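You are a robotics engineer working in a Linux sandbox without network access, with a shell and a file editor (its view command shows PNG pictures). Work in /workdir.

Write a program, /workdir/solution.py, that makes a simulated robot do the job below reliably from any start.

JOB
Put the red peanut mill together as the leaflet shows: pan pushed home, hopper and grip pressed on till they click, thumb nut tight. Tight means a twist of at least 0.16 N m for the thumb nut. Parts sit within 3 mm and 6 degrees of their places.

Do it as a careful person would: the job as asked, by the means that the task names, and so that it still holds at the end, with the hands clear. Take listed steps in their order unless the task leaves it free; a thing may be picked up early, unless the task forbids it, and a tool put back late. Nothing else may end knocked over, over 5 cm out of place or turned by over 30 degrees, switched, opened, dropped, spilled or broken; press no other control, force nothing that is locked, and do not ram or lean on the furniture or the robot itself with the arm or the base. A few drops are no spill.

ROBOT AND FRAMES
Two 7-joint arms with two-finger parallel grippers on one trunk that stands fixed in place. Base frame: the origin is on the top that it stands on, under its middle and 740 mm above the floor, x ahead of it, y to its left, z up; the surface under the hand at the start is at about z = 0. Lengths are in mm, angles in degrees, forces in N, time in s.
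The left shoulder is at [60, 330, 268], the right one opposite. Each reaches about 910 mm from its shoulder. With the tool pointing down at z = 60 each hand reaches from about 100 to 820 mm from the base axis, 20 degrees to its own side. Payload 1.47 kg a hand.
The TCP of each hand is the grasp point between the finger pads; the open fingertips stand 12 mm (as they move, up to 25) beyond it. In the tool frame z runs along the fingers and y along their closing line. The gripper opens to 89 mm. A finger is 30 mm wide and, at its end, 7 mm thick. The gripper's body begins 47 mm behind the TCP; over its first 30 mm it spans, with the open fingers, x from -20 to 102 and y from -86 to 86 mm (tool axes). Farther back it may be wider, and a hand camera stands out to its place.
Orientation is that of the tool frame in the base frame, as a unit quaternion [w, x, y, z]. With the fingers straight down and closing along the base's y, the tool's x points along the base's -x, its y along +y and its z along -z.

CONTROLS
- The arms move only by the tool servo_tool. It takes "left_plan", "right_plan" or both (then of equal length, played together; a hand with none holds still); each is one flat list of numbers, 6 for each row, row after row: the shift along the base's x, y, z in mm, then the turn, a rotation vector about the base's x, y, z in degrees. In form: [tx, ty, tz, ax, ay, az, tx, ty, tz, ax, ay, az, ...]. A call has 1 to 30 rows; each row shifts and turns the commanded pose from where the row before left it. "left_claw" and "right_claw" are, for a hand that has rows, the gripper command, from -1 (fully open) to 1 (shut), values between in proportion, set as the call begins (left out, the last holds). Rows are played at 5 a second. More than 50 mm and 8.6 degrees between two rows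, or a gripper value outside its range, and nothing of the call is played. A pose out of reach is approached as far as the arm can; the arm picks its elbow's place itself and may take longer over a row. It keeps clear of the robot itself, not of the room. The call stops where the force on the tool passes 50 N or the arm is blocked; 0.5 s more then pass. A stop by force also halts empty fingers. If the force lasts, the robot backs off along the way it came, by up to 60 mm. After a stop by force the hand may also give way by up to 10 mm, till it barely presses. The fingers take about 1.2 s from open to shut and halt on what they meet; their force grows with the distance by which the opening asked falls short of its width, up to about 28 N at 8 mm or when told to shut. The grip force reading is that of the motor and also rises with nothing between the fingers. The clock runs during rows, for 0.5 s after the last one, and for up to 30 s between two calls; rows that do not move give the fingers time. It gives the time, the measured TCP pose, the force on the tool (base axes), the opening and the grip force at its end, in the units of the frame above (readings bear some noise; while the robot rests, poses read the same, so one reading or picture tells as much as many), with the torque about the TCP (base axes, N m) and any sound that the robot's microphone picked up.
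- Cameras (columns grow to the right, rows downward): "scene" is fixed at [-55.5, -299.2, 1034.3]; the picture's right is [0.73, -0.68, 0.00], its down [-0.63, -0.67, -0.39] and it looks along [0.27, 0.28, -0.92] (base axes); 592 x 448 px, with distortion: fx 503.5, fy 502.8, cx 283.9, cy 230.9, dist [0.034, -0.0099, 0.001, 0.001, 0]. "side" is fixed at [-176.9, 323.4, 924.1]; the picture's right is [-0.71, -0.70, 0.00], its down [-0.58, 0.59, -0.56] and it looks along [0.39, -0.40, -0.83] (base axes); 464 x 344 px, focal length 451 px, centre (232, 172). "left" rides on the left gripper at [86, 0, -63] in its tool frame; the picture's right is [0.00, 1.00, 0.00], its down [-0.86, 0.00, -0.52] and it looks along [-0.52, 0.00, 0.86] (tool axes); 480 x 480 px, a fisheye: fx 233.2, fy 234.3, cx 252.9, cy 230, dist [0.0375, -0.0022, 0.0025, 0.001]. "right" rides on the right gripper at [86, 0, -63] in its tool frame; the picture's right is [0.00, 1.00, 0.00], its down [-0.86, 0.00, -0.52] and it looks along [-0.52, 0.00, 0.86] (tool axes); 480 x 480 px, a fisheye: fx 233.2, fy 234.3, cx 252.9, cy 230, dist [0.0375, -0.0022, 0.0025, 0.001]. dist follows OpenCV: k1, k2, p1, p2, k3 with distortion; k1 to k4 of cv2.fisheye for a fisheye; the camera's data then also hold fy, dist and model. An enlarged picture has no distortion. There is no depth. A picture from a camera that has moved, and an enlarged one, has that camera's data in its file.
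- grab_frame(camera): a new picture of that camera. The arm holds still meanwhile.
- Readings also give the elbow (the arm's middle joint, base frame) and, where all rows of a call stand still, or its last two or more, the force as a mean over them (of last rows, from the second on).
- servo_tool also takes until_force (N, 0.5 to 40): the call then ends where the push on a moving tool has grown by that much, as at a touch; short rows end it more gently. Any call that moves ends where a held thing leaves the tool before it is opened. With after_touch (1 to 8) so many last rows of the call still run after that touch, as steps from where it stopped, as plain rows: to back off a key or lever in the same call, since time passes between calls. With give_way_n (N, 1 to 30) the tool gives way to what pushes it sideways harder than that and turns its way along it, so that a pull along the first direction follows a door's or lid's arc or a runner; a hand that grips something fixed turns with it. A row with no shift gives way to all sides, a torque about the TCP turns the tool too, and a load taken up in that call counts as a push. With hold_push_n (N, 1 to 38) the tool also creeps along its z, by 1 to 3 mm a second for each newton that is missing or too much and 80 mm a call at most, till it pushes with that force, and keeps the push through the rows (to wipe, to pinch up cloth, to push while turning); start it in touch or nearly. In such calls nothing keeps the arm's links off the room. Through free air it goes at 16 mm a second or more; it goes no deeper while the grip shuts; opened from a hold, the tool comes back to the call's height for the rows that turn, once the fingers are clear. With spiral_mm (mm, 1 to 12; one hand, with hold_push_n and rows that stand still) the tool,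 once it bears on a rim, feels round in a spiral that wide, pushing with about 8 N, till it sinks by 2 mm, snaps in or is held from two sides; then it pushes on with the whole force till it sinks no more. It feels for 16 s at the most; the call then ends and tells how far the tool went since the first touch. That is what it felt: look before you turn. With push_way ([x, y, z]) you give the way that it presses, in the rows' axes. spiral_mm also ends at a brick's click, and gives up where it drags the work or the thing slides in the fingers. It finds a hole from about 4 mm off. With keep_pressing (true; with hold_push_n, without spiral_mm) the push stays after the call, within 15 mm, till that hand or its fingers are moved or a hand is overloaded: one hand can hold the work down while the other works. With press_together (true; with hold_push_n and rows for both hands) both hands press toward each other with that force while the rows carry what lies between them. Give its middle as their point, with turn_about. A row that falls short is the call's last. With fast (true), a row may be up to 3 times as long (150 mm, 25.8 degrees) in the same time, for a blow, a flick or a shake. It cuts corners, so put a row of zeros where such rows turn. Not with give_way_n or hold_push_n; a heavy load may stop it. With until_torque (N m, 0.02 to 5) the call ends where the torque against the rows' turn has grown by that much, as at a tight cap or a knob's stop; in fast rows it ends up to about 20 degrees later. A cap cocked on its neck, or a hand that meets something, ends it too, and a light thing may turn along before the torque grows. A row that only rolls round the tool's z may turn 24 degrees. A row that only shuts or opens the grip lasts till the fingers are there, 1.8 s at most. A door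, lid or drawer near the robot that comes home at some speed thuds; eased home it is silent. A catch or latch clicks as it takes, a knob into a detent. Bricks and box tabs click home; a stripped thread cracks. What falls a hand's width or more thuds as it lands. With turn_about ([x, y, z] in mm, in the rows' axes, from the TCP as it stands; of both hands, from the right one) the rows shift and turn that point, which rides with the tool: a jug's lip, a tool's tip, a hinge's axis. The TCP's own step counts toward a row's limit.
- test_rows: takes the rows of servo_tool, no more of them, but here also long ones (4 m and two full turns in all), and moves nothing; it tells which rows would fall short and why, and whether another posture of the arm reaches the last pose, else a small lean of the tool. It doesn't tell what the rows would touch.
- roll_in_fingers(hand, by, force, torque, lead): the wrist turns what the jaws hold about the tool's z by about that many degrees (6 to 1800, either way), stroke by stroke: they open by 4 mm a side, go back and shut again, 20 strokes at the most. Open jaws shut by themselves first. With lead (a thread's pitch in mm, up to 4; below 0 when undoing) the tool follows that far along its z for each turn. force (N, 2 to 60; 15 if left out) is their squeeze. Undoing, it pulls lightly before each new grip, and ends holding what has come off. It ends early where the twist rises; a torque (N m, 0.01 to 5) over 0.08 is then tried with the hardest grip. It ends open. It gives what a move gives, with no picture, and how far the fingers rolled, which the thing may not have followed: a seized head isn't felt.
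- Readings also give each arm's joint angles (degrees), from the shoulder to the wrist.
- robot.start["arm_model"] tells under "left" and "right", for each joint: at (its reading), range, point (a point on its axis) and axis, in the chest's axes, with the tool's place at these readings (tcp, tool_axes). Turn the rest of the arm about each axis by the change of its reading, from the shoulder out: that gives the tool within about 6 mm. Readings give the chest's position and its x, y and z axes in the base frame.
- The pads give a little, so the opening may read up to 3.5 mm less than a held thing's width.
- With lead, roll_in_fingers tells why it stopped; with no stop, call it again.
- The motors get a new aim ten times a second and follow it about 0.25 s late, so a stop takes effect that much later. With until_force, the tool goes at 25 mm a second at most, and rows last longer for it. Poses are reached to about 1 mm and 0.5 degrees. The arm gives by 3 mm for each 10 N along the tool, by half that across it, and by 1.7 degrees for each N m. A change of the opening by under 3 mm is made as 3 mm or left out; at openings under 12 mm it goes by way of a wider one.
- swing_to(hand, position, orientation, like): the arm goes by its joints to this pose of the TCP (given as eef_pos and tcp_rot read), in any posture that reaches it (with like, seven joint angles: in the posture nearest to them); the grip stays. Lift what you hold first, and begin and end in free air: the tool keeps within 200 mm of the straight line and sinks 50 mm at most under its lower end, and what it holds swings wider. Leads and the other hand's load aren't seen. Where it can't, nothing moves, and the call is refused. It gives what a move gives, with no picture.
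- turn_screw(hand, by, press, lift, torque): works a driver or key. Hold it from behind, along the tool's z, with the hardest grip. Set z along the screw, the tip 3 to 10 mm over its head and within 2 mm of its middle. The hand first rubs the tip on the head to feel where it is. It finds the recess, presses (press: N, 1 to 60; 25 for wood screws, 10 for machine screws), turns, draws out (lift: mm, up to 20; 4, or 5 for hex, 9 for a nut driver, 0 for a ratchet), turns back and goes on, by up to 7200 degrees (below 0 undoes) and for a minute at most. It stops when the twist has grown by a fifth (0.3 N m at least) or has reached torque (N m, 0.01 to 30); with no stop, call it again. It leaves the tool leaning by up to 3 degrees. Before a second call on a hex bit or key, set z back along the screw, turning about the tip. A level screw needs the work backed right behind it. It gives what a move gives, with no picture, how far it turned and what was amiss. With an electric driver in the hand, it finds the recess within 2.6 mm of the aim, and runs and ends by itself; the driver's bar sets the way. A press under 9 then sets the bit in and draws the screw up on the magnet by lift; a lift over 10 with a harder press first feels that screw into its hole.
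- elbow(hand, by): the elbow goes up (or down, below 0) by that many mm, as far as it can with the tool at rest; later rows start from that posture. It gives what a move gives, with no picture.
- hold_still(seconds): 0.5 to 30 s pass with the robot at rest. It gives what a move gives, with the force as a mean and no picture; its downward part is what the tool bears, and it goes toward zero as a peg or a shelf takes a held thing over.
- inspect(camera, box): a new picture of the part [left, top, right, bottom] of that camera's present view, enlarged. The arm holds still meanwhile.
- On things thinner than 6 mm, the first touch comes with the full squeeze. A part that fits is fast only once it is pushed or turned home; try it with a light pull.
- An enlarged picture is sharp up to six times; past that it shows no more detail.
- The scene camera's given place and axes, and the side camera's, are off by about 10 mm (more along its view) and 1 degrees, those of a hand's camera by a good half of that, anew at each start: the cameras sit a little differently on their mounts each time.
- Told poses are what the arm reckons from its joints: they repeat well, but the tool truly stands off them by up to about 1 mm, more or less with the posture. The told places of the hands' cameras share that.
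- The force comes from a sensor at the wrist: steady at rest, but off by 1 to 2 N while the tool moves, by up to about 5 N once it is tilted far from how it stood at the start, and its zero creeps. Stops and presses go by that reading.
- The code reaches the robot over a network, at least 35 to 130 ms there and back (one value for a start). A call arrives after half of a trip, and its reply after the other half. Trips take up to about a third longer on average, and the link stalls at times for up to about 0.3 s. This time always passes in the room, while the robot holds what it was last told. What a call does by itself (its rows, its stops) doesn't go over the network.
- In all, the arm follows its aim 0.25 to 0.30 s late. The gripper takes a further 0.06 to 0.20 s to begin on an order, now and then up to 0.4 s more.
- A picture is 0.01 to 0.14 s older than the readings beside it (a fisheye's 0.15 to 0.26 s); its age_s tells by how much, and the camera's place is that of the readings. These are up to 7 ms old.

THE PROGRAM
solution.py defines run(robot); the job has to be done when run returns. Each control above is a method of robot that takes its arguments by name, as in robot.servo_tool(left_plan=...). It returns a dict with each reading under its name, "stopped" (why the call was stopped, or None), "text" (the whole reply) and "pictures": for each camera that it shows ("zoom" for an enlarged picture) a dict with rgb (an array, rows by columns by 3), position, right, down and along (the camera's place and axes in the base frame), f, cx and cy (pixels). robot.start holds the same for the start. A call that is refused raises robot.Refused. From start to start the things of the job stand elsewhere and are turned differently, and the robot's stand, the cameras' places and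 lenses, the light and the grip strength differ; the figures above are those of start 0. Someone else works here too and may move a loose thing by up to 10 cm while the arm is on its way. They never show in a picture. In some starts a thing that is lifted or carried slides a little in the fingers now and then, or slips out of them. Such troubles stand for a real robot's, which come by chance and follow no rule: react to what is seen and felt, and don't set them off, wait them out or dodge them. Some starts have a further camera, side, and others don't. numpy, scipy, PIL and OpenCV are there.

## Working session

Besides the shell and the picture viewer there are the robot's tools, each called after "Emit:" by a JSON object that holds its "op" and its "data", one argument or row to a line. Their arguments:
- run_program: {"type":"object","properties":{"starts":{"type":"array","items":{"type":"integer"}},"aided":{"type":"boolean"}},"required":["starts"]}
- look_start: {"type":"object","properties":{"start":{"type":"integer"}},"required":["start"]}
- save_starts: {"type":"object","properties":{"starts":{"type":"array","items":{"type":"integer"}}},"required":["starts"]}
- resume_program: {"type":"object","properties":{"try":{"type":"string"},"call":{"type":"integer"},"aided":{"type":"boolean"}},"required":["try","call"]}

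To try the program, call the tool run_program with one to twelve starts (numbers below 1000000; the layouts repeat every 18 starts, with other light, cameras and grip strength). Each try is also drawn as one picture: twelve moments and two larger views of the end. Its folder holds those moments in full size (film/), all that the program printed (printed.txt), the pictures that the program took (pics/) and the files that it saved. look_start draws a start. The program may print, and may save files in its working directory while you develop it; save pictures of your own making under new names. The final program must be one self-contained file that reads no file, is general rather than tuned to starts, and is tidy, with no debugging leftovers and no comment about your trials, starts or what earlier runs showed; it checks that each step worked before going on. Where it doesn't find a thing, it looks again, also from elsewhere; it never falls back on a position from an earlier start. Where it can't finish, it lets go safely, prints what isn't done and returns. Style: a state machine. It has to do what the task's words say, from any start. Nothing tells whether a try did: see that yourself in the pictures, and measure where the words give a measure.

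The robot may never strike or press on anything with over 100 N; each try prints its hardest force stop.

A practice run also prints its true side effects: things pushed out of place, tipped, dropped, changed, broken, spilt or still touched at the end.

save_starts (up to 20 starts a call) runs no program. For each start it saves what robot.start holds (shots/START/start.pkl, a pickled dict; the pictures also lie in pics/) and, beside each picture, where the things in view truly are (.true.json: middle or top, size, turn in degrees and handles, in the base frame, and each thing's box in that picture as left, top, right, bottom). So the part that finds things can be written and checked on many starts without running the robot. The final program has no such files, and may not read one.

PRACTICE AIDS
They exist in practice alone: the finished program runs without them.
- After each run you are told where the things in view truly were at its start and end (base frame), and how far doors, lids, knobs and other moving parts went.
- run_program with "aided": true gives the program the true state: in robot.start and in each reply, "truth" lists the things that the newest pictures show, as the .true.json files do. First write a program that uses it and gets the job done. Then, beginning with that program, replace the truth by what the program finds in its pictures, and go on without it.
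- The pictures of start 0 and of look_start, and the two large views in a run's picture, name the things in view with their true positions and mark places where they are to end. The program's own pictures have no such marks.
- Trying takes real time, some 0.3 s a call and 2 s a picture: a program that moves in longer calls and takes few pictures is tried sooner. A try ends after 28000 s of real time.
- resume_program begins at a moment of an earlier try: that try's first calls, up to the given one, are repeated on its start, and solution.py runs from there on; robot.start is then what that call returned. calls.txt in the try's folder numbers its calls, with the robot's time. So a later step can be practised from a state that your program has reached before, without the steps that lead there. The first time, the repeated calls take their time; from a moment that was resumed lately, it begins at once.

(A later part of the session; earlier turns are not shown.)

```bash
cd /workdir; cat src/i_plan.py
```

```text
# ---------------------------------------------------------------- choosing grasps and ways

ALL_ROUND = tuple(range(0, 360, 15))
GAPE = 14.0
LIFT = 128.0
SHOVE = 35.0
ENTRY_HEIGHT = 184.0
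CLEAR_HEIGHT = 260.0

# Where the pads may bear on a part: the contact's middle, its half height, the part's width there,
# the headings that the tool may take, and what it costs to hold the part there.
Hold = namedtuple("Hold", "middle span width headings cost")
HOLDS = {"pan": [Hold((0, -17, 22), 12, 14, (90, 270), 0), Hold((0, 14, 20), 15, 52, (90, 270), 0.3),
                 Hold((0, 38, 20), 15, 52, (90, 270), 0.6),
                 Hold((-16, 37.5, 18), 15, 75, (0, 180), 1), Hold((16, 37.5, 18), 15, 75, (0, 180), 1)],
         "burr": [Hold((0, 0, 18), 5, 51, ALL_ROUND, 0)],
         "auger": [Hold((0, 0, 69), 12, 18.8, ALL_ROUND, 0), Hold((0, 0, 41), 13, 30.6, ALL_ROUND, 2)],
         "hopper": [Hold((0, 0, 42), 14, 59, ALL_ROUND, 0)],
         "cover": [Hold((0, 0, 12), 4.5, 59, ALL_ROUND, 0)],
         "crank": [Hold((0, 0, 5), 5, 29, ALL_ROUND, 0), Hold((35, 0, 5), 5, 14, (0, 180), 0.8)],
         "nut": [Hold((0, 0, 9.5), 5.5, 26.8, ALL_ROUND, 0)],
         "grip": [Hold((0, 0, 27), 3.5, 29, ALL_ROUND, 0)]}

# The turn about its axis after which a part fits again, and how far from its seat it is lined up.
PERIODS = {"pan": 360, "burr": 180, "auger": 15, "hopper": 15, "cover": 15, "crank": 360, "nut": 15, "grip": 15}
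GATES = {"pan": (0, -82, 1.5), "burr": (0, 0, 18), "auger": (0, 0, 108), "hopper": (0, 0, 18), "cover": (0, 0, 34),
         "crank": (0, 0, 25), "nut": (0, 0, 16), "grip": (0, 0, 22)}

# Where the hand may leave a part, from its seat, and what that costs.
STOPS = {"pan": [((0, -short, 1.5), short / 60) for short in (0, 20, 40, 60)], "nut": [((0, 0, 9), 0)]}

# Where fingertips push a part home: the point, the direction, their opening, the tool's headings and its tilts.
Push = namedtuple("Push", "point way opening headings tilts")
PUSHES = {"pan": [Push((0, -30, 17), EY, 0, (0, 90, 180, 270), (-30, -15, 0, 15, 30, 45)),
                  Push((0, -10, 17), EY, 22, (90, 270), (-30, -15, 0, 15, 30))],
          "hopper": [Push((0, 0, 56), -EZ, 46, ALL_ROUND, (0,))], "grip": [Push((0, 0, 38), -EZ, 0, ALL_ROUND, (0,))]}

# The greatest tilt at which a part that is let go on the board still rights itself, and how far it may fall there.
RIGHTING = {"pan": 60, "burr": 60, "auger": 15, "hopper": 30, "cover": 60, "crank": 75, "nut": 60, "grip": 15}
TILTS = (0, 180, *range(15, 106, 15), *range(-15, -106, -15))
MOST_FALL = 9.0

Grasp = namedtuple("Grasp", "name pose width")
Option = namedtuple("Option", "cost hand posture way detail")


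@functools.cache
def grasp_table(hold):
    """Tool poses in the part's frame, with their costs, leans, headings and numbers for their kinds."""
    line = np.linspace(-hold.span, hold.span, 21)
    table = []
    for kind, (lean, aside, depth) in enumerate(itertools.product(
            range(-165, 181, 15), (0, -7, 7, -12, 12), (1.5, 3, 4.5, 7, 11, 16))):
        tool = tool_down((0, 0, 0), 0, lean) @ shift(aside, 0, depth)
        x, _, z = apply(inv(tool), np.outer(line, EZ)).T
        inside = np.min([15 - np.abs(x), -z, 38 + z], 0)
        borne = np.mean(np.clip(inside / 3, 0, 1)) * 2 * hold.span
        if borne > min(5.5, 0.9 * hold.span) and inside.max() > 2.5:
            cost = hold.cost + 8 / borne + max(0, 5 - inside.max()) / 2
            cost += abs(aside) / 60 + depth / 100 + (lean > 0) * 0.2
            tool = tool @ shift(z=-fingertip(hold.width))
            table += [(pose(hold.middle) @ turn(EZ, yaw) @ tool, cost, lean, yaw, kind) for yaw in hold.headings]
    return [np.array(column) for column in zip(*table)]


def raised(poses, offsets):
    poses = np.array(poses, float)
    poses[..., :3, 3] += offsets
    return poses


def approach(tools):
    """The ways down to some tool poses, the last stretch in the plane of the pads."""
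    closing = tools[..., :3, 1]
    near = raised(tools, 50 * unit(EZ - closing[..., 2:] * closing))
    top = np.minimum(tools[..., 2, 3:] + LIFT, np.maximum(tools[..., 2, 3:] + 60, CLEAR_HEIGHT))
    return np.stack([raised(near, EZ * (top - near[..., 2, 3:])), near, tools], -3)


def stations(ways, spacing=30.0):
    """Poses all along the ways, from their ends back."""
    yield ways[:, -1]
    for leg in reversed(range(ways.shape[1] - 1)):
        a, b = ways[:, leg + 1], ways[:, leg]
        count = int(np.ceil(np.linalg.norm((a - b)[:, :3, 3], axis=1).max(initial=0) / spacing))
        yield from (a + (b - a) * (i + 1) / count for i in range(count))


def tightness(costs, things, poses, balls, least, enough):
    """The costs, raised where the spheres come near the things at any of the poses."""
    extra = np.where(np.isfinite(costs), 0, np.inf)
    for at in poses:
        alive = np.flatnonzero(np.isfinite(extra))
        if len(alive):
            room = room_among(things, carried(at[alive], balls), enough)
            near = (np.maximum(0, enough - room) / (enough - least)) ** 2
            extra[alive] = np.maximum(extra[alive], np.where(room < least, np.inf, near))
    return costs + extra


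def gripper_tightness(costs, things, ways, opening):
    costs = tightness(costs, things, stations(ways), pad_balls(opening), 1.0, 3.5)
    return tightness(costs, things, stations(ways), shell_balls(opening), 2, 12)


def grasp_tightness(costs, things, ways, width):
    costs = tightness(costs, things, [ways[:, -1]], pad_balls(width), 0.8, 2.5)
    return gripper_tightness(costs, things, ways, width + GAPE)


def slant_cost(tools):
    """Fingers that point down are best; they never point upward."""
    down = -tools[:, 2, 2]
    return np.where(down > -0.2, 1.5 * (1 - down), np.inf)


def landings(name, grasps, width):
    """For each of the tilts about the closing line and each grasp: the part's attitude, how high above the
    board it has to be let go for the gripper to stay clear, and what it costs to leave it so."""
    balls, points = np.vstack([gripper_balls(width + GAPE), pad_balls(width)]), BODIES[name].creases[::3, :3]
    attitudes, falls, costs = np.tile(UPRIGHT, (len(TILTS), len(grasps), 1, 1)), [], []
    for tilt, attitude in zip(TILTS, attitudes):
        attitude[:, :3, :3] = Rotation.from_rotvec(tilt * unit(grasps[:, :3, 1] * (1, 1, 0)), degrees=True).as_matrix()
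        tools = attitude @ grasps
        gripper = tools[:, 2, 3] + (tools[:, 2, :3] @ balls[:, :3].T - balls[:, 3]).min(1)
        falls.append(np.maximum(0, (attitude[:, 2, :3] @ points.T).min(1) - gripper + 2.5))
        rest = abs(tilt) / 6 if abs(tilt) <= RIGHTING[name] else 16 + abs(abs(tilt) - 90) / 5
        costs.append(np.where(falls[-1] > MOST_FALL, np.inf, rest + falls[-1] / 2 + slant_cost(tools)))
    return attitudes, np.array(falls), np.array(costs)


def backed_off(tools, ways, thing, opening):
    """The tool poses, moved against their ways till the pads just touch the thing."""
    for _ in range(20):
        overlap = -room_among([thing], carried(tools, pad_balls(opening)))
        tools = raised(tools, -np.maximum(0, overlap)[:, None] * ways)
    return tools


def least_of(labels, costs):
    """For each entry, the least cost among those with its label."""
    least = np.full(labels.max() + 1, np.inf)
    np.minimum.at(least, labels, costs)
    return least[labels]


def leading(labels, costs, count):
    """Whether each entry is among the cheapest few of those with its label."""
    order = np.lexsort((costs, labels))
    rank = np.empty(len(order), int)
    rank[order] = np.arange(len(order)) - np.searchsorted(labels[order], labels[order])
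    return (rank < count) & np.isfinite(costs)


def cheapest(options):
    return sorted(options, key=lambda option: option.cost)


class Planner:
    def __init__(self, arms, world):
        self.arms, self.world = arms, world

    def shared_reach(self, hand, ways, costs, attitudes, things):
        """The costs with the arm's strain, worked out once for each attitude of the tool."""
        alive = np.flatnonzero(np.isfinite(costs))
        _, first, back = np.unique(attitudes[alive], return_index=True, return_inverse=True)
        costs = costs.copy()
        costs[alive] += reach(self.arms[hand], ways[alive[first]], things)[0][back]
        return costs

    def options(self, hands, ways, costs, things, details, most=48):
        """The cheapest of some ways that an arm can follow."""
        best = np.argsort(costs)[:min(most, np.isfinite(costs).sum())]
        return cheapest(Option(costs[i] + strain, hand, posture, ways[i], details[i]) for hand in hands
                        for i, strain, posture in zip(best, *reach(self.arms[hand], ways[best], things))
                        if strain < np.inf)

    def seating(self, name):
        """The part's paths into the mill with their costs; the crank is turned to its heading once it is on."""
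        seat = self.world.seat(name)
        gate = seat @ pose(GATES[name])
        entry = raised(gate, EZ * (ENTRY_HEIGHT - gate[2, 3]))
        return [(self.world.mill @ np.array([entry, gate, seat @ pose(stop)] + [SEATS[name]] * (name == "crank")), cost)
                for stop, cost in STOPS.get(name, [((0, 0, 0), 0)])]

    def lifting_costs(self, name, place, ways, width, costs):
        """What it costs to come down on a part and to lift it."""
        own = [(BODIES[name], place)]
        costs = tightness(costs + slant_cost(ways[:, -1]), own, [ways[:, -1]], pad_balls(width), -1.3, -1)
        costs = grasp_tightness(costs, self.world.things(name), ways, width)
        return tightness(costs, own, stations(ways), gripper_balls(width + GAPE), 2, 4)

    def fitting_costs(self, name, path, grasps, width, costs):
        """What it costs to bring a part along a path into the mill and to draw the hand away."""
        ways, things = path @ grasps[:, None], self.world.things(name)
        costs = costs + slant_cost(ways[:, -1])
        if name == "nut":
            costs[(grasps[:, 2, 2] > -0.998) | (np.hypot(*grasps[:, :2, 3].T) > 2.5)] = np.inf
        if name == "pan" and len(path) > 1:
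            rest = [(body, at) for body, at in things if body is not BODIES["mill"]]
            costs += tightness(np.zeros(1), rest, stations(path[None]), body_balls(BODIES[name]), 2, 6)
            costs = gripper_tightness(costs, things, approach(ways[:, -1]), width + GAPE)
        return ways, grasp_tightness(costs, things, ways, width)

    def picks(self, name, place, paths):
        """Ways to pick a part up with a grasp in which it can be brought along one of the paths."""
        return cheapest(option for hold in HOLDS[name] for option in self.picks_at(name, place, paths, hold))

    def picks_at(self, name, place, paths, hold):
        things = self.world.things(name)
        grasps, priors, leans, yaws, kinds = grasp_table(hold)
        attitudes, twins = leans * 360 + yaws, kinds * 360 + yaws % PERIODS[name]
        ways, kept = approach(place @ grasps), True

        def wanted(costs):
            return np.where(np.isfinite(least_of(twins, costs)), 0, np.inf)

        # The first round weighs only the ways' ends, and keeps the best few grasps of each attitude.
        for start in (2, 0):
            costs = self.lifting_costs(name, place, ways[:, start:], hold.width, np.where(kept, priors, np.inf))
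            fittings = [self.fitting_costs(name, path[start:], grasps, hold.width, wanted(costs) + cost)
                        for path, cost in paths]
            kept = leading(attitudes, costs + least_of(twins, np.min([each for _, each in fittings], 0)), 2)
        for hand in HANDS:
            total = self.shared_reach(hand, ways, np.where(kept, costs, np.inf), attitudes, things)
            total += least_of(twins, np.min([self.shared_reach(hand, inward, each + wanted(total), attitudes, things)
                                             for inward, each in fittings], 0))
            total[~leading(attitudes, total, 1)] = np.inf
            picking = reach(self.arms[hand], ways[best := np.argsort(total)[:16]], things)
            yield from (Option(total[i], hand, posture, ways[i], Grasp(name, grasps[i], hold.width))
                        for i, strain, posture in zip(best, *picking) if total[i] + strain < np.inf)

    def detours(self, name, place, surcharge):
        """Ways to pick a part up just to set it down better."""
        found = []
        for hold in HOLDS[name]:
            grasps, priors, leans, yaws, _ = grasp_table(hold)
            ways = approach(place @ grasps)
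            costs = self.lifting_costs(name, place, ways[:, 2:], hold.width, priors + surcharge)
            alive = np.isfinite(costs)
            if alive.any():
                costs[alive] += landings(name, grasps[alive], hold.width)[2].min(0)
            costs[~leading(leans * 360 + yaws, costs, 2)] = np.inf
            costs = self.lifting_costs(name, place, ways, hold.width, costs)
            costs[~leading(leans * 360 + yaws, costs, 1)] = np.inf
            found += self.options(HANDS, ways, costs, self.world.things(name),
                                  [Grasp(name, grasp, hold.width) for grasp in grasps], 250)
        return cheapest(found)

    def fittings(self, hand, grasp):
        """Ways to bring the held part into the mill."""
        name, found = grasp.name, []
        turns = np.array([turn(EZ, spin) for spin in range(0, 360, PERIODS[name])])
        for path, cost in self.seating(name):
            ways, costs = self.fitting_costs(name, path, turns @ grasp.pose, grasp.width, cost)
            found += self.options([hand], ways, costs, self.world.things(name), path @ turns[:, None])
        return cheapest(found)

    def awkwardness(self, name, spots, middle):
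        """How crowded some spots are for a part, and how far they are from where the hands work best."""
        things = [thing for thing in self.world.things(name) if thing[0] not in FLOOR[:2]]
        room = room_among(things, np.c_[spots, np.full(len(spots), BODIES[name].radius)][:, None], 60)
        return (60 - room) / 25 + np.linalg.norm(spots[:, :2] - middle, axis=1) / 150

    def free_spots(self, hand, name):
        """Two good places on the board to set a part down, with their costs."""
        grid = itertools.product(range(-260, 261, 20), range(-100, 101, 20), [BOARD_TOP])
        spots = apply(self.world.board, list(grid))
        costs = self.awkwardness(name, spots, (350, 150 * side(hand)))
        for _ in range(2):
            yield spots[best := costs.argmin()], costs[best]
            costs[np.linalg.norm(spots - spots[best], axis=1) < 100] = np.inf

    def set_downs(self, hand, grasp):
        """Ways to set the held part down on the board, as nearly upright as the grasp allows."""
        body, things, paths, costs = BODIES[grasp.name], self.world.things(grasp.name), [], []
        attitudes, falls, rests = (each[:, 0] for each in landings(grasp.name, grasp.pose[None], grasp.width))
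        for (spot, crowding), i in itertools.product(self.free_spots(hand, grasp.name), np.argsort(rests)[:6]):
            lean = attitudes[i] @ pose(-body.centre)
            lean = shift(z=falls[i] - body.lowest(lean)) @ lean
            paths += [[pose(spot + z * EZ) @ turn(EZ, yaw) @ lean for z in (LIFT, 20, 0)] for yaw in ALL_ROUND]
            costs += [crowding + rests[i]] * len(ALL_ROUND)
        paths, solids = np.array(paths), [thing for thing in things if thing[0] not in FLOOR[:2]]
        ways = paths @ grasp.pose
        costs = tightness(np.array(costs), solids, [paths[:, -1]], body_balls(body), 3, 15)
        return self.options([hand], ways, grasp_tightness(costs, things, ways, grasp.width), things, paths, 150)

    def nudges(self, name):
        """Ways to shove a part toward free room with the shut fingers; one that stands on its edge topples."""
        place, things = self.world.loose[name], self.world.things(name)
        part, points = (BODIES[name], place), apply(place, BODIES[name].creases[::3, :3])
        middle, styles = points.mean(0), list(itertools.product(ALL_ROUND, (90, 270), (-30, 0, 30)))
        shoves = np.array([turn(EZ, yaw)[:3, 0] for yaw, _, _ in styles])
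        tools = np.array([tool_down(middle, yaw + roll) @ turn(EX, tilt) for yaw, roll, tilt in styles])
        tools = backed_off(tools @ shift(z=-fingertip(0)), shoves, part, 0)
        ready, end = (raised(tools, length * shoves) for length in (-6, SHOVE))
        ways = np.concatenate([approach(ready)[:, ::2], end[:, None]], 1)
        costs = slant_cost(ready) + self.awkwardness(name, middle + SHOVE * shoves, (350, 0))
        costs += np.linalg.norm(tools[:, :2, 3] - middle[:2], axis=1) / 20
        course = stations(raised(np.tile(UPRIGHT, (len(ways), 2, 1, 1)), shoves[:, None] * [[4], [SHOVE]]), 8)
        costs = tightness(costs, things, course, np.c_[points + 3 * EZ, np.zeros(len(points))], -0.5, 1)
        costs = tightness(costs, [part], stations(ways[:, :2]), gripper_balls(0), 2, 4)
        return self.options(HANDS, ways, gripper_tightness(costs, things, ways, 0), things, ways)

    def pushes(self, name, short):
        """Ways to push a part home, or nearer to it, that stands short of its seat."""
        seat, things, found = self.world.mill @ self.world.seat(name), self.world.things(name), []
        for push, left in itertools.product(PUSHES[name], (0, 15, 35)[:1 + (short > 25) + (short > 45)]):
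            tools = np.array([pose(push.point) @ turn(EX, tilt) @ tool_down((0, 0, 0), yaw) @
                              shift(z=-fingertip(push.opening)) for tilt in push.tilts for yaw in push.headings])
            tools = backed_off(tools, push.way, (BODIES[name], UPRIGHT), push.opening)
            ready, end = (seat @ raised(tools, -push.way * back) for back in (short + 7, left))
            ways = np.concatenate([approach(ready)[:, ::2], end[:, None]], 1)
            costs = gripper_tightness(slant_cost(ready) / 3 + left / 15, things, ways, push.opening)
            costs = tightness(costs, [(BODIES[name], UPRIGHT)], [tools], shell_balls(push.opening), 2, 6)
            found += self.options(HANDS, ways, costs, things, [(push.opening, left)] * len(ways))
        return cheapest(found)
```

```bash
cd /workdir; cat src/j_work.py; cat src/g1_world.py
```

```text
# ---------------------------------------------------------------- handling parts

TOUCH = 7.0
CRANK_PLAY = 1.8


class Worker(Scout):
    """Takes hold of parts, measures them against the mill and moves them near other things."""

    def __init__(self, rig, world):
        super().__init__(rig, world)
        self.exits = {hand: [] for hand in HANDS}
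        self.attempt, self.flops = [], []

    def misgiving(self, option):
        """The option's cost, raised for each time that one much like it has ended in trouble."""
        return option.cost + 1.5 * sum(np.all(np.less(gap(option.way[-1], flop), (25, 20))) for flop in self.flops)

    def swept(self, option):
        arm = self.rig.arms[option.hand]
        return whole_arm(arm, arm.solve(option.way, option.posture, 12)[0]).reshape(-1, 4)

    def begin(self, options, opening=None):
        """Takes an arm to the start of the best of the options that it has a way to."""
        tried = []
        for option in sorted(options, key=self.misgiving):
            hand = option.hand
            if any(hand == each.hand and np.abs(option.posture - each.posture).max() < 25 for each in tried):
                continue
            if opening and abs(opening(option) - self.rig.opening(hand)) > 2:
                self.rig.jaws(hand, opening(option))
            free = room_between(self.swept(option)[None], self.arm_balls(other(hand)))[0] > 40
            if free and self.travel(hand, option.posture) or self.make_room(hand) and self.travel(hand, option.posture):
                self.attempt = [option.way[-1]]
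                return option
            tried.append(option)
        raise Blocked("no way was found")

    def creep(self, hand, goal):
        """Goes straight to a pose until something is touched; tells whether the hand fell short."""
        touched = self.rig.move(hand, goal, 25, until_force=TOUCH)
        return gap(self.rig.tool(hand), goal)[0] > (2 if touched else 4)

    def ease(self, hand, goals, way, limit):
        """Goes through poses a small step apart, yielding to side forces, until the hand pushes along the
        way with the limit or something snaps in; tells whether that happened."""
        rig, aside = self.rig, np.zeros(3)
        zero, snaps = rig.force(hand), rig.snaps
        for goal in goals:
            stopped = rig.move(hand, raised(goal, aside), 25, until_force=limit + 4)
            force = rig.force(hand) - zero
            if stopped or -force @ way > limit or rig.snaps > snaps:
                return True
            across = force - (force @ way) * way
            aside += 0.1 * across * (np.linalg.norm(across) > 1.5)
        return False

    def withdraw(self, hand):
        """Goes back out by the way that the hand came in."""
        while self.exits[hand]:
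            goal = self.exits[hand].pop()
            if all(self.rig.move(hand, goal, until_force=15) for _ in range(2)):
                raise Trouble(f"the {hand} hand was caught on its way out")

    def let_go(self, hand):
        grasp, self.load[hand] = self.load[hand], None
        self.rig.jaws(hand, grasp.width + GAPE)
        self.withdraw(hand)

    def holding(self, hand):
        return self.load[hand] is not None and -3.6 < self.rig.opening(hand) - self.load[hand].width < 3

    def check_hold(self, hand):
        if not self.holding(hand):
            raise Trouble(f"the {self.load[hand].name} isn't in the {hand} hand")

    def held(self, hand):
        return self.rig.tool(hand) @ inv(self.load[hand].pose)

    def confirm(self, hand, name, place):
        """Where a part lies, by a look from the hand that is about to take it."""
        body, things = BODIES[name], self.world.things(name)
        views = [self.rig.look(hand, apply(place, body.centre), body.radius + 15)]
        fit = best_fit(body, [place], views, (2.5, 2.5, 0.4, 0.7, 0.7, 2.5), things)
        if fit.points < 60:
            return place
        if fit.score < 0.42:
            rival = best_fit(body, [place], views, (12, 12, 0.4, 0.7, 0.7, 12), things)
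            if fit.score < 0.25 or rival.beats(fit, 0.08):
                raise Trouble(f"the {name} isn't where it was")
        return fit.pose

    def take(self, options, place):
        """Shuts a hand on a part; tells which hand."""
        option = self.begin(options, lambda option: option.detail.width + GAPE)
        hand, grasp = option.hand, option.detail
        self.exits[hand] = []
        for station in (1, 2):
            place = self.confirm(hand, grasp.name, place)
            way = approach(place @ grasp.pose)
            self.exits[hand].append(way[station - 1])
            if self.creep(hand, way[station]):
                raise Trouble(f"the {hand} hand met something on its way to the {grasp.name}")
        self.rig.jaws(hand, 0)
        self.load[hand] = grasp
        self.check_hold(hand)
        return hand

    def watch(self, hand, point, tool, shun, front):
        """Sets the other hand's camera where it sees a point from another side than this hand's will."""
        own = unit((tool @ self.rig.mounts[hand])[:3, 3] - point)

        def dislike(eyes):
            lines = unit(eyes - point)
            return (4 * (lines @ own) ** 2 + 6 * (lines @ tool[:3, 1]) ** 2 + 2 * lines[:, 2] +
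                    8 * np.maximum(0, 0.2 - lines @ front) + np.linalg.norm(eyes - point, axis=1) / 100)

        return self.aim(other(hand), point, [260, 320, 400], [30, 47, 62], dislike, shun)

    def anchor(self, views, point, name, place):
        """Sets the cameras' poses right by the mill as their views show it, the named part aside."""
        world, part = self.world, [(BODIES[name], place)]
        found = [(view, Fit(world.assembly(name), world.mill, [view], (1.5, 1.5, 1, 0.2, 0.2, 0.5), part,
                            apply(inv(world.mill), point))) for view in views]
        sure = [fit for _, fit in found if fit.points > 150]
        drifts = [np.hypot(*(apply(fit.pose @ inv(world.mill), point) - point)[:2]) for fit in sure if fit.score > 0.25]
        if sure and max(drifts, default=np.inf) > 3.5:
            raise Moved("the mill isn't where it was")
        if len(sure) == 2 and min(fit.score for fit in sure) > 0.3:
            world.mill = level(blend(sure[0].pose, sure[1].pose, 0.5), BOARD_TOP)
        for view, fit in found:
            if fit.score > 0.25:
                view.camera = world.mill @ inv(fit.pose) @ view.camera
        if "crank" in world.seats and name in ("nut", "grip") and len(views) > 1:
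            others = [thing for thing in world.mounted(name) if thing[0] is not BODIES["crank"]] + part
            fit = best_fit(BODIES["crank"], [world.mill @ world.seats["crank"]], views, (0.6, 0.6, 0.6, 1, 1.2, 3),
                           others, pivot=np.zeros(3), play=0.2, frame=world.mill)
            if fit.score < 0.25:
                raise Moved("the crank isn't as it was")
            world.turn_crank(inv(world.mill) @ fit.pose)

    def measure(self, hand, cameras, point, radius, at_mill):
        """Finds out how the part sits in the hand."""
        self.check_hold(hand)
        grasp, held = self.load[hand], self.held(hand)
        views = [self.rig.look(camera, point, radius) for camera in cameras]
        if at_mill:
            self.anchor(views, point, grasp.name, held)
        tool = self.rig.tool(hand)

        def fitted(pivots, spread):
            guesses = [tool @ turn(EY, pivot, (0, 0, 12)) @ inv(grasp.pose) for pivot in pivots]
            return best_fit(BODIES[grasp.name], guesses, views, spread, self.world.things(grasp.name),
                            pivot=apply(grasp.pose, (0, 0, 12)), play=0.2, frame=tool)

        fit = fitted([0], (2.5, 1.2, 2.5, 1.5, 4, 1.5))
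        if fit.score < 0.42:
            rival = fitted(range(-60, 61, 15), (5, 1.2, 5, 2, 7, 2))
            fit = rival if rival.beats(fit, 0.04) else fit
        if fit.score < 0.25:
            raise Trouble(f"the {grasp.name} wasn't made out in the {hand} hand")
        self.load[hand] = grasp._replace(pose=inv(fit.pose) @ tool)

    def swivel(self, hand):
        """Turns the held crank about the rod till it points as the leaflet shows, and on by its play."""
        def pointing():
            return heading((inv(world.mill) @ self.held(hand))[:3, 0])

        world = self.world
        aim = -np.clip(pointing(), -CRANK_PLAY, CRANK_PLAY)
        for _ in range(4):
            start, off = self.rig.tool(hand), pointing() - aim
            if abs(off) > 0.8:
                spins = np.linspace(0, -off, 2 + int(abs(off) / 4))[1:]
                self.ease(hand, [turn(EZ, spin, world.mill[:3, 3]) @ start for spin in spins], -EZ, 8)
        world.square = 0.0
        world.turn_crank(SEATS["crank"] @ turn(EZ, pointing() - aim))
        self.exits[hand] = [shift(z=55) @ self.rig.tool(hand)]

    def screw_down(self, hand):
        """Rolls the held nut on until it is tight; tells whether it is."""
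        for _ in range(6):
            reply = self.rig.call("roll_in_fingers", hand=hand, by=1800, lead=1.0, torque=0.25, force=20)
            self.rig.aims[hand], self.rig.settled = self.rig.tool(hand), False
            self.exits[hand] = [shift(z=55) @ self.rig.tool(hand)]
            if reply["stopped"]:
                return "torque asked for" in reply["stopped"]
        return False


# ---------------------------------------------------------------- what is known of the bench

UPRIGHT = np.eye(4)
FIXTURES = [(TABLE, UPRIGHT), (STAND, UPRIGHT), (FOOT, shift(60, 330)), (FOOT, shift(60, -330)),
            (Body([block(-600, 900, 690, 1200, 0, 1200, False)]), UPRIGHT)]
BACK_WALL = Body([block(193, 400, -1200, 1200, 0, 1200, False), block(-35, 400, -1200, 1200, 600, 1200, False)])
CLUTTER = Body([block(-90, 900, 570, 1200, 0, 130, False), block(-90, 900, -1200, -570, 0, 130, False)])
UNSEEN = [(BACK_WALL, shift(450)),
          (Body([Prism([[(440, 0), (900, 0), (900, 270), (586, 270)]], -900, 900, False)]), turn(EX, 90))]
PARTS_TOP = 105.0
PARTS_LAYER = Body([block(60, 900, -900, 900, 0, PARTS_TOP, False)])
FLOOR = (TABLE, BODIES["board"], BODIES["fittings"])


class World:
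    def __init__(self):
        self.mill = self.board = self.leaflet = None
        self.mill_in_doubt = True
        self.loose = {}
        self.seats = {"mill": np.eye(4)}
        self.square = 0.0

    def assembly(self, without=None):
        """The mill and what is on it, in the mill's frame."""
        return [(BODIES[name], seat) for name, seat in self.seats.items() if name != without]

    def stack(self):
        """The mill and those parts on it that have no play."""
        return [(BODIES[name], seat) for name, seat in self.seats.items() if name not in ("pan", "crank", "grip")]

    def mounted(self, without=None):
        return [(body, self.mill @ seat) for body, seat in self.assembly(without)]

    def seat(self, name):
        """Where a part goes now: the crank follows the auger's square and the grip the crank's pin."""
        if name == "crank":
            return SEATS[name] @ turn(EZ, self.square)
        if name == "grip":
            return self.seats.get("crank", SEATS["crank"]) @ inv(SEATS["crank"]) @ SEATS[name]
        return SEATS[name]

    def turn_crank(self, place):
        """Notes the crank's pose in the mill's frame; the grip goes along."""
        before, self.seats["crank"] = self.seat("grip"), place
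        if "grip" in self.seats:
            self.seats["grip"] = self.seat("grip") @ inv(before) @ self.seats["grip"]

    def spot_mill(self, views):
        """Notes where the mill stands if one of some overviews shows it; tells whether one does."""
        body, fits = BODIES["mill"], []
        for view in filter(shows_red, views):
            for _, guess in Chart([view], [BOARD_TOP]).search(body, UPRIGHT, range(0, 360, 5), 2):
                if view.covers(view.project(apply(guess, body.centre)), 40)[0]:
                    fits += [Fit(self.stack(), guess @ turn(EZ, spin), [view], (5, 5, 8, 0.8, 0.8, 3))
                             for spin in (0, 90, 180, 270)]
        fit = max(fits, key=lambda fit: fit.score, default=None)
        if fit is None or fit.score < 0.3:
            return False
        self.mill, self.mill_in_doubt = level(fit.pose, BOARD_TOP), False
        return True

    def furniture(self):
        if self.board is None or self.leaflet is None:
            return FIXTURES + UNSEEN
        return FIXTURES + [(BODIES["board"], self.board), (BODIES["fittings"], self.board),
                           (CLUTTER, shift(y=self.board[1, 3])), (BODIES["leaflet"], self.leaflet),
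                           (BACK_WALL, self.leaflet @ turn(EX, -90))]

    def strewn(self, without=None):
        return [(BODIES[name], at) for name, at in self.loose.items() if name != without]

    def things(self, without=None):
        """Everything that is known to stand on the bench."""
        return self.furniture() + self.strewn(without) + self.mounted(without)

    def hazards(self):
        """What a swinging arm keeps clear of: it stays above any place where a part might lie."""
        if self.mill_in_doubt:
            return self.furniture() + [(PARTS_LAYER, UPRIGHT), (PARTS_LAYER, shift(z=80))]
        return self.things() + [(PARTS_LAYER, UPRIGHT)]
```

```bash
cd /workdir; cat src/k_job.py
```

```text
# ---------------------------------------------------------------- the job

ORDER = ("pan", "burr", "auger", "hopper", "cover", "crank", "nut", "grip")
CLICKS = ("hopper", "grip")
CATCH = 1.5
TOLERANCE = 2.2
MOST_SETBACKS = 10
MOST_REPEATS = 25

# The parts that have to be felt home, and how far short of their seats they can be worked on.
SLACK = {"pan": 75, "hopper": 6, "nut": 12, "grip": 8}


def inward(name):
    """The way that a part goes in, in the frame of its seat."""
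    return EY if name == "pan" else -EZ


class Job(Worker):
    """The state machine: each state does one step, checks it and returns the next state."""

    def __init__(self, robot):
        super().__init__(Rig(robot), World())
        self.planner = Planner(self.rig.arms, self.world)
        self.felt, self.last_seen, self.reviewed = set(), {}, False
        self.setbacks, self.repeats = Counter(), Counter()
        self.part = self.hand = self.path = None
        self.cameras = []

    def run(self):
        state = self.survey
        while state:
            state = self.advance(state)

    def advance(self, state):
        try:
            self.repeats[self.part, state.__name__] += 1
            if self.repeats[self.part, state.__name__] > MOST_REPEATS and state != self.give_up:
                return self.give_up
            return state()
        except Trouble as trouble:
            print(f"{self.part or 'bench'}, {state.__name__}: {trouble}")
            self.flops, self.attempt = self.flops + self.attempt, []
            self.setbacks[self.part] += 1
            if self.setbacks[self.part] >= MOST_SETBACKS:
                return self.give_up
            return self.follow_mill if isinstance(trouble, Moved) else self.recover

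    # ---- what the states share

    def seat(self):
        return self.world.mill @ self.world.seat(self.part)

    def short(self, name):
        """How far a part that is in the mill stands short of its seat."""
        return -(inv(self.world.seat(name)) @ self.world.seats[name])[:3, 3] @ inward(name)

    def done(self, name):
        if name not in self.world.seats or self.short(name) > TOLERANCE:
            return False
        if name == "crank":
            return abs(heading(self.world.seats[name][:3, 0])) < 3.2
        return name in self.felt or name not in SLACK

    def front(self):
        """The side from which the part is best seen in the mill, if there is one."""
        return -self.world.mill[:3, 1] * (self.part == "pan")

    def tool_for(self, station):
        """The tool's pose that brings the held part to a station of its path, which is given from its seat."""
        return self.seat() @ station @ self.load[self.hand].pose

    def focus(self, station):
        return apply(self.seat() @ station, (0, 45, 20) if self.part == "pan" else (0, 0, 0))

    def bring(self, options, at_mill):
        """Takes the held part to the start of a path, and measures there how it sits in the hand."""
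        name, hand, grasp = self.part, self.hand, self.load[self.hand]
        option = self.begin(options)
        self.check_hold(hand)
        self.path = inv(self.seat()) @ option.detail
        watched = self.watch(hand, self.focus(self.path[1]), option.way[1], self.swept(option), self.front() * at_mill)
        self.cameras = [hand] + [other(hand)] * watched
        point = apply(self.held(hand), BODIES[name].centre) - 45 * EZ
        self.measure(hand, self.cameras, point, 125, at_mill)
        slid, turned = gap(self.load[hand].pose, grasp.pose)
        if slid > 5 or turned > 7:
            raise Trouble("it has shifted in the fingers")

    def line_up(self, station):
        """Brings the held part to a station, as the cameras see it."""
        for _ in range(3):
            before = self.tool_for(station)
            self.measure(self.hand, self.cameras, self.focus(station), 75, True)
            shifted, turned = gap(self.tool_for(station), before)
            if shifted > 6 or turned > 7:
                raise Trouble("it has shifted in the fingers")
            self.creep(self.hand, self.tool_for(station))
            if shifted < 1 and turned < 1.5:
                break

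    def fit_in_mill(self, views, point, places):
        """The part's fit, if it shows near one of some poses in the mill's frame, the likeliest first."""
        name, world = self.part, self.world
        self.anchor(views, point, name, world.mill @ places[0])
        spread = (1, 3.5, 0.4, 0.5, 0.5, 1.5) if name == "pan" else (1, 1, 3, 2, 2, 3)
        fit = best_fit(BODIES[name], world.mill @ np.array(places), views, spread, world.mounted(name),
                       pivot=np.zeros(3), play=0.2, frame=self.seat())
        shows = fit.score > 0.15 and not shows_through(BODIES[name], fit.pose, views, world.mounted(name))
        return fit if shows else None

    def sits(self, place):
        """Notes how the part sits if a pose has it in the mill as it should be; tells whether it has."""
        name, world, way = self.part, self.world, inward(self.part)
        off = inv(self.seat()) @ place
        short, aside = -off[:3, 3] @ way, np.linalg.norm(np.cross(off[:3, 3], way))
        if aside > 4.5 or angle(off[:3, 2], EZ) > 6 or not -6 < short < SLACK.get(name, TOLERANCE):
            return False
        world.loose.pop(name, None)
        if short > TOLERANCE:
            self.felt.discard(name)
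        world.seats[name] = world.seat(name) @ pose(-way * short * (name in SLACK and name not in self.felt))
        if name == "crank":
            world.square = 0.0
            world.turn_crank(inv(world.mill) @ place)
        return True

    def take_in_place(self):
        """Takes hold of the part where it sits in the mill."""
        place = self.world.mill @ self.world.seats[self.part]
        path = np.array([place, place, self.seat() if self.part == "crank" else place])
        hand = self.take(self.planner.picks(self.part, place, [(path, 0)]), place)
        self.cameras = [hand]
        return hand

    def find_again(self, place):
        """Looks at the part where the hand has just left it."""
        self.last_seen[self.part] = apply(place, BODIES[self.part].centre)
        self.examine(self.part, place)
        return self.choose

    def free_hands(self):
        """Takes the hands out into free air; they keep only a loose part that they still hold."""
        for hand, load in self.load.items():
            if load and (not self.holding(hand) or load.name in self.world.seats):
                self.last_seen[load.name] = apply(self.held(hand), BODIES[load.name].centre)
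                self.let_go(hand)
            self.withdraw(hand)

    # ---- the states

    def survey(self):
        """Finds the mill, the furniture and the parts, and calibrates the cameras on the mill."""
        world, shots = self.world, self.sweep()
        views = [view for _, _, view in shots]
        if not world.spot_mill(views):
            raise Trouble("the mill wasn't found")
        for hand in HANDS:
            self.calibrate(hand)
        for hand, tool, view in shots:
            view.camera = tool @ self.rig.mounts[hand]
        world.board, world.leaflet = find_furniture(views, world.mounted())
        chart = Chart(views)
        for name in RESTS:
            self.locate(name, chart, tumbled=False)
        return self.choose

    def choose(self):
        """Goes on with the first part that isn't done."""
        self.part, self.attempt = next((name for name in ORDER if not self.done(name)), None), []
        if self.part is None:
            return self.review
        if self.part in self.world.loose and self.sits(self.world.loose[self.part]):
            return self.choose
        if self.part in self.world.seats:
            return {"crank": self.straighten, "nut": self.tighten}.get(self.part, self.press)
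        if self.part not in self.world.loose:
            return self.seek
        return self.gauge if self.part == "crank" else self.pick

    def seek(self):
        """Looks for the part round the place where it was last seen, and on the mill."""
        last, mill = self.last_seen.pop(self.part, None), apply(self.world.mill, (0, -10, 80))
        if last is None:
            return self.take_stock
        if self.locate(self.part, Chart(self.views_round(last))):
            return self.choose
        if self.locate(self.part, Chart(self.close_views(mill, 125), range(16, 170, 8), around(mill, 110)), 2):
            return self.choose
        return self.take_stock

    def take_stock(self):
        """Looks all over the bench for the parts that aren't in the mill; any of them may have been moved."""
        chart = Chart([view for _, _, view in self.sweep(PATCHES + OUTSKIRTS)])
        for name, place in list(self.world.loose.items()):
            self.examine(name, place)
        if not self.locate(self.part, chart, 6):
            self.setbacks[self.part] += 2
            raise Trouble("it wasn't found")
        return self.choose

    def gauge(self):
        """Finds how the auger's square is turned."""
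        auger = self.world.mill @ SEATS["auger"]
        views = self.close_views(apply(auger, SQUARE.centre), 25)
        fit = best_fit(SQUARE, [auger @ turn(EZ, spin) for spin in range(0, 90, 15)], views,
                       (1, 1, 0.7, 0.2, 0.2, 7), self.world.mounted("auger"))
        if fit.score < 0.25:
            raise Moved("the auger's square wasn't made out")
        self.world.square = wrap(heading((inv(auger) @ fit.pose)[:3, 0]), 90)
        return self.carry if any(self.load.values()) else self.pick

    def pick(self):
        """Takes the part so that it can go into the mill or, failing that, be set down in a better place."""
        name, place = self.part, self.world.loose[self.part]
        options = self.planner.picks(name, place, self.planner.seating(name))
        if not options or options[0].cost > 7 or self.setbacks[name]:
            options = cheapest(options + self.planner.detours(name, place, 3 + 3 * self.repeats[name, "set_down"]))
        self.last_seen[name] = apply(place, BODIES[name].centre)
        try:
            self.hand = self.take(options, place)
        except Blocked:
            return self.nudge
        del self.world.loose[name]
        self.withdraw(self.hand)
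        self.check_hold(self.hand)
        return self.carry

    def nudge(self):
        """Shoves a part that can't be taken as it lies."""
        name, place = self.part, self.world.loose[self.part]
        option = self.begin(self.planner.nudges(name), lambda option: 0)
        hand, (above, ready, end) = option.hand, option.way
        self.confirm(hand, name, place)
        self.exits[hand] = [above]
        if self.creep(hand, ready):
            raise Trouble(f"the {hand} hand met something on its way to the {name}")
        self.exits[hand].append(ready)
        self.creep(hand, end)
        place = pose(self.rig.tool(hand)[:3, 3] - ready[:3, 3]) @ place
        self.withdraw(hand)
        return self.find_again(place)

    def carry(self):
        """Brings the part over the mill, if it is held so that it can go in."""
        options = self.planner.fittings(self.hand, self.load[self.hand])
        if not options or options[0].cost > 6 + 3 * self.repeats[self.part, "set_down"]:
            return self.set_down
        try:
            self.bring(options, True)
        except Blocked:
            return self.set_down
        return self.insert

    def set_down(self):
        """Stands the part on a free spot, to be taken anew."""
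        self.bring(self.planner.set_downs(self.hand, self.load[self.hand]), False)
        hand, (above, near, spot) = self.hand, self.path
        self.exits[hand] = [self.tool_for(above)]
        if self.creep(hand, self.tool_for(near)):
            raise Trouble("the spot to set it down on isn't free")
        self.ease(hand, [shift(z=height) @ self.tool_for(spot) for height in (8, 4, 2, 0, -2, -4)], -EZ, 2)
        place = self.held(hand)
        self.let_go(hand)
        return self.find_again(place)

    def insert(self):
        """Lines the part up just short of its place and eases it in."""
        hand, name, way, (entry, gate, stop, *_) = self.hand, self.part, inward(self.part), self.path
        length = back = (stop - gate)[:3, 3] @ way
        self.exits[hand] = [self.tool_for(entry)]
        if self.creep(hand, self.tool_for(gate)):
            raise Trouble("it met something on its way to the mill")
        self.exits[hand].append(self.tool_for(gate))
        for across, along in (0, 0), (0, 0), *arc(0.8, count=4):
            self.line_up(raised(stop, -way * back))
            aim = raised(stop, across * EX + along * np.cross(way, EX))
            steps = [d for d in np.arange(-1, back - 1, 2)[::-1] if d < 7 or d > length - 17 or d % 16 == 15]
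            self.ease(hand, [self.tool_for(raised(aim, -way * d)) for d in steps], self.seat()[:3, :3] @ way, 3)
            self.check_hold(hand)
            short = (stop - inv(self.seat()) @ self.held(hand))[:3, 3] @ way
            if short < 1.5 + CATCH * (name in CLICKS):
                break
            back = min(length, short + 4)
            self.creep(hand, self.tool_for(raised(stop, -way * back)))
        else:
            raise Trouble("it wouldn't go in")
        self.exits[hand] = [shift(z=(entry - stop)[2, 3]) @ self.rig.tool(hand)]
        self.world.seats[name] = self.world.seat(name) @ pose(way * (way @ stop[:3, 3]))
        self.felt.discard(name)
        if name == "crank":
            self.swivel(hand)
        if name == "nut" and self.screw_down(hand):
            self.felt.add(name)
            self.world.seats[name] = SEATS[name]
        self.let_go(hand)
        return self.verify

    def verify(self):
        """Looks at the part in the mill from where the hands are and, in doubt, from better places."""
        name, world, seat = self.part, self.world, self.world.seat(self.part)
        places = [world.seats.get(name, seat)]
        point = apply(world.mill @ places[0], (0, 0, 20) if name == "pan" else BODIES[name].centre)
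        views, self.cameras = [self.rig.look(hand, point, 80) for hand in self.cameras], []
        fit = self.fit_in_mill(views, point, places)
        if fit and fit.score > 0.3 and self.sits(fit.pose):
            return self.choose
        places += [seat @ pose(-inward(name) * short) for short in np.arange(0, np.abs(GATES[name]).max(), 7)]
        places += [seat @ turn(EZ, spin) for spin in range(8, 360, 8) if name == "crank"]
        fit = self.fit_in_mill(self.close_views(point, 100, self.front()), point, places)
        if fit and fit.score > 0.3 and self.sits(fit.pose):
            return self.choose
        world.seats.pop(name, None)
        self.last_seen[name] = point
        if fit:
            self.examine(name, fit.pose)
        return self.choose

    def press(self):
        """Pushes the pan home, or presses the hopper or the grip on till it clicks."""
        name, world = self.part, self.world
        option = self.begin(self.planner.pushes(name, max(0, self.short(name))), lambda option: option.detail[0])
        hand, (above, ready, end), left = option.hand, option.way, option.detail[1]
        way, point = unit((end - ready)[:3, 3]), self.seat()[:3, 3]
        self.anchor([self.rig.look(hand, point, 100)], point, name, world.mill @ world.seats[name])
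        self.exits[hand], snaps = [above], self.rig.snaps
        if self.creep(hand, ready):
            raise Trouble(f"the {hand} hand met something on its way to push")
        self.exits[hand].append(ready)
        self.creep(hand, raised(end, -4 * way))
        goals = [raised(end, way * d) for d in ([0] if left else np.arange(-2, 16, 1.5))]
        touched = self.ease(hand, goals, way, 28 if name in CLICKS else 4)
        missing = (end - self.rig.tool(hand))[:3, 3] @ way
        self.withdraw(hand)
        if missing > 3 or not (touched or left):
            raise Trouble("it wasn't felt to go home")
        world.seats[name] = world.seat(name) @ pose(-inward(name) * left)
        if self.rig.snaps > snaps or not (left or name in CLICKS):
            self.felt.add(name)
        elif name in CLICKS and self.repeats[name, "press"] % 2 == 0:
            return self.tug
        self.cameras = [hand]
        return self.verify

    def tug(self):
        """Tries a part that wasn't heard to click with a light pull.

        If it comes off it is put on anew, the hopper with its other end down: only one of its ends clicks.
        """
        self.hand = hand = self.take_in_place()
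        held_fast = self.ease(hand, [shift(z=height) @ self.rig.tool(hand) for height in (1.5, 3, 4.5, 6)], EZ, 4)
        self.check_hold(hand)
        if held_fast:
            self.felt.add(self.part)
            self.let_go(hand)
            return self.verify
        del self.world.seats[self.part]
        if self.part == "hopper":
            self.load[hand] = self.load[hand]._replace(pose=turned_over("hopper") @ self.load[hand].pose)
        self.withdraw(hand)
        return self.carry

    def straighten(self):
        """Takes the crank where it sits and turns it to its heading; the nut has to be tried again after that."""
        hand = self.take_in_place()
        self.felt.discard("nut")
        self.swivel(hand)
        self.let_go(hand)
        return self.verify

    def tighten(self):
        """Takes the nut where it sits and rolls it on."""
        hand = self.take_in_place()
        if not self.screw_down(hand):
            raise Trouble("it didn't get tight")
        self.felt.add("nut")
        self.world.seats["nut"] = SEATS["nut"]
        self.let_go(hand)
        return self.verify

    def review(self):
        """Makes sure that the later steps haven't shaken the pan out, and takes the hands clear."""
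        if not self.reviewed:
            self.part, self.reviewed = "pan", True
            return self.verify
        for hand in HANDS:
            self.retire(hand)
        print("The mill is assembled.")

    def recover(self):
        """Gets the hands free and goes on from what they hold."""
        self.free_hands()
        self.cameras = []
        if self.world.leaflet is None:
            return self.survey
        if any(self.load.values()):
            return self.gauge if self.part == "crank" else self.carry
        if self.part is None:
            return self.choose
        self.world.loose.pop(self.part, None)
        last = self.last_seen.get(self.part)
        at_mill = last is not None and np.hypot(*(last - self.seat()[:3, 3])[:2]) < (100 if self.part == "pan" else 45)
        return self.verify if at_mill or self.part in self.world.seats else self.choose

    def follow_mill(self):
        """Finds the mill anew, and how its crank is turned."""
        self.free_hands()
        world, last = self.world, self.world.mill
        world.mill_in_doubt = True
        if not world.spot_mill(self.views_round(last[:3, 3])):
            world.spot_mill([view for _, _, view in self.sweep()])
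        world.mill_in_doubt = False
        views = self.close_views(apply(world.mill, (0, 0, 90)), 125)
        guesses = [last] + [world.mill @ turn(EZ, spin) for spin in (0, 90, 180, 270)]
        fit = max((Fit(world.stack(), guess, views, (4, 4, 0.7, 0.2, 0.2, 2)) for guess in guesses),
                  key=lambda fit: fit.evidence)
        if fit.score < 0.3:
            raise Moved("the mill wasn't found")
        world.mill = level(fit.pose, BOARD_TOP)
        if "crank" in world.seats:
            guesses = [world.mill @ turn(EZ, spin) @ world.seats["crank"] for spin in range(0, 360, 12)]
            fit = best_fit(BODIES["crank"], guesses, views, (0.6, 0.6, 0.6, 1, 1, 6), world.mounted("crank"),
                           pivot=np.zeros(3))
            world.turn_crank(inv(world.mill) @ fit.pose)
        return self.recover

    def give_up(self):
        """Sets down what is held, takes the hands clear and tells what is left."""
        with contextlib.suppress(Trouble):
            self.free_hands()
            if any(self.load.values()):
                self.set_down()
        for hand in HANDS:
            with contextlib.suppress(Trouble):
                if self.load[hand]:
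                    self.exits[hand] = [self.rig.tool(hand)]
                    self.creep(hand, shift(z=-self.rig.tool(hand)[2, 3]) @ self.rig.tool(hand))
                    self.let_go(hand)
                self.retire(hand)
        print("Not done:", ", ".join(name for name in ORDER if not self.done(name)) or "the last check")


def run(robot):
    Job(robot).run()
```

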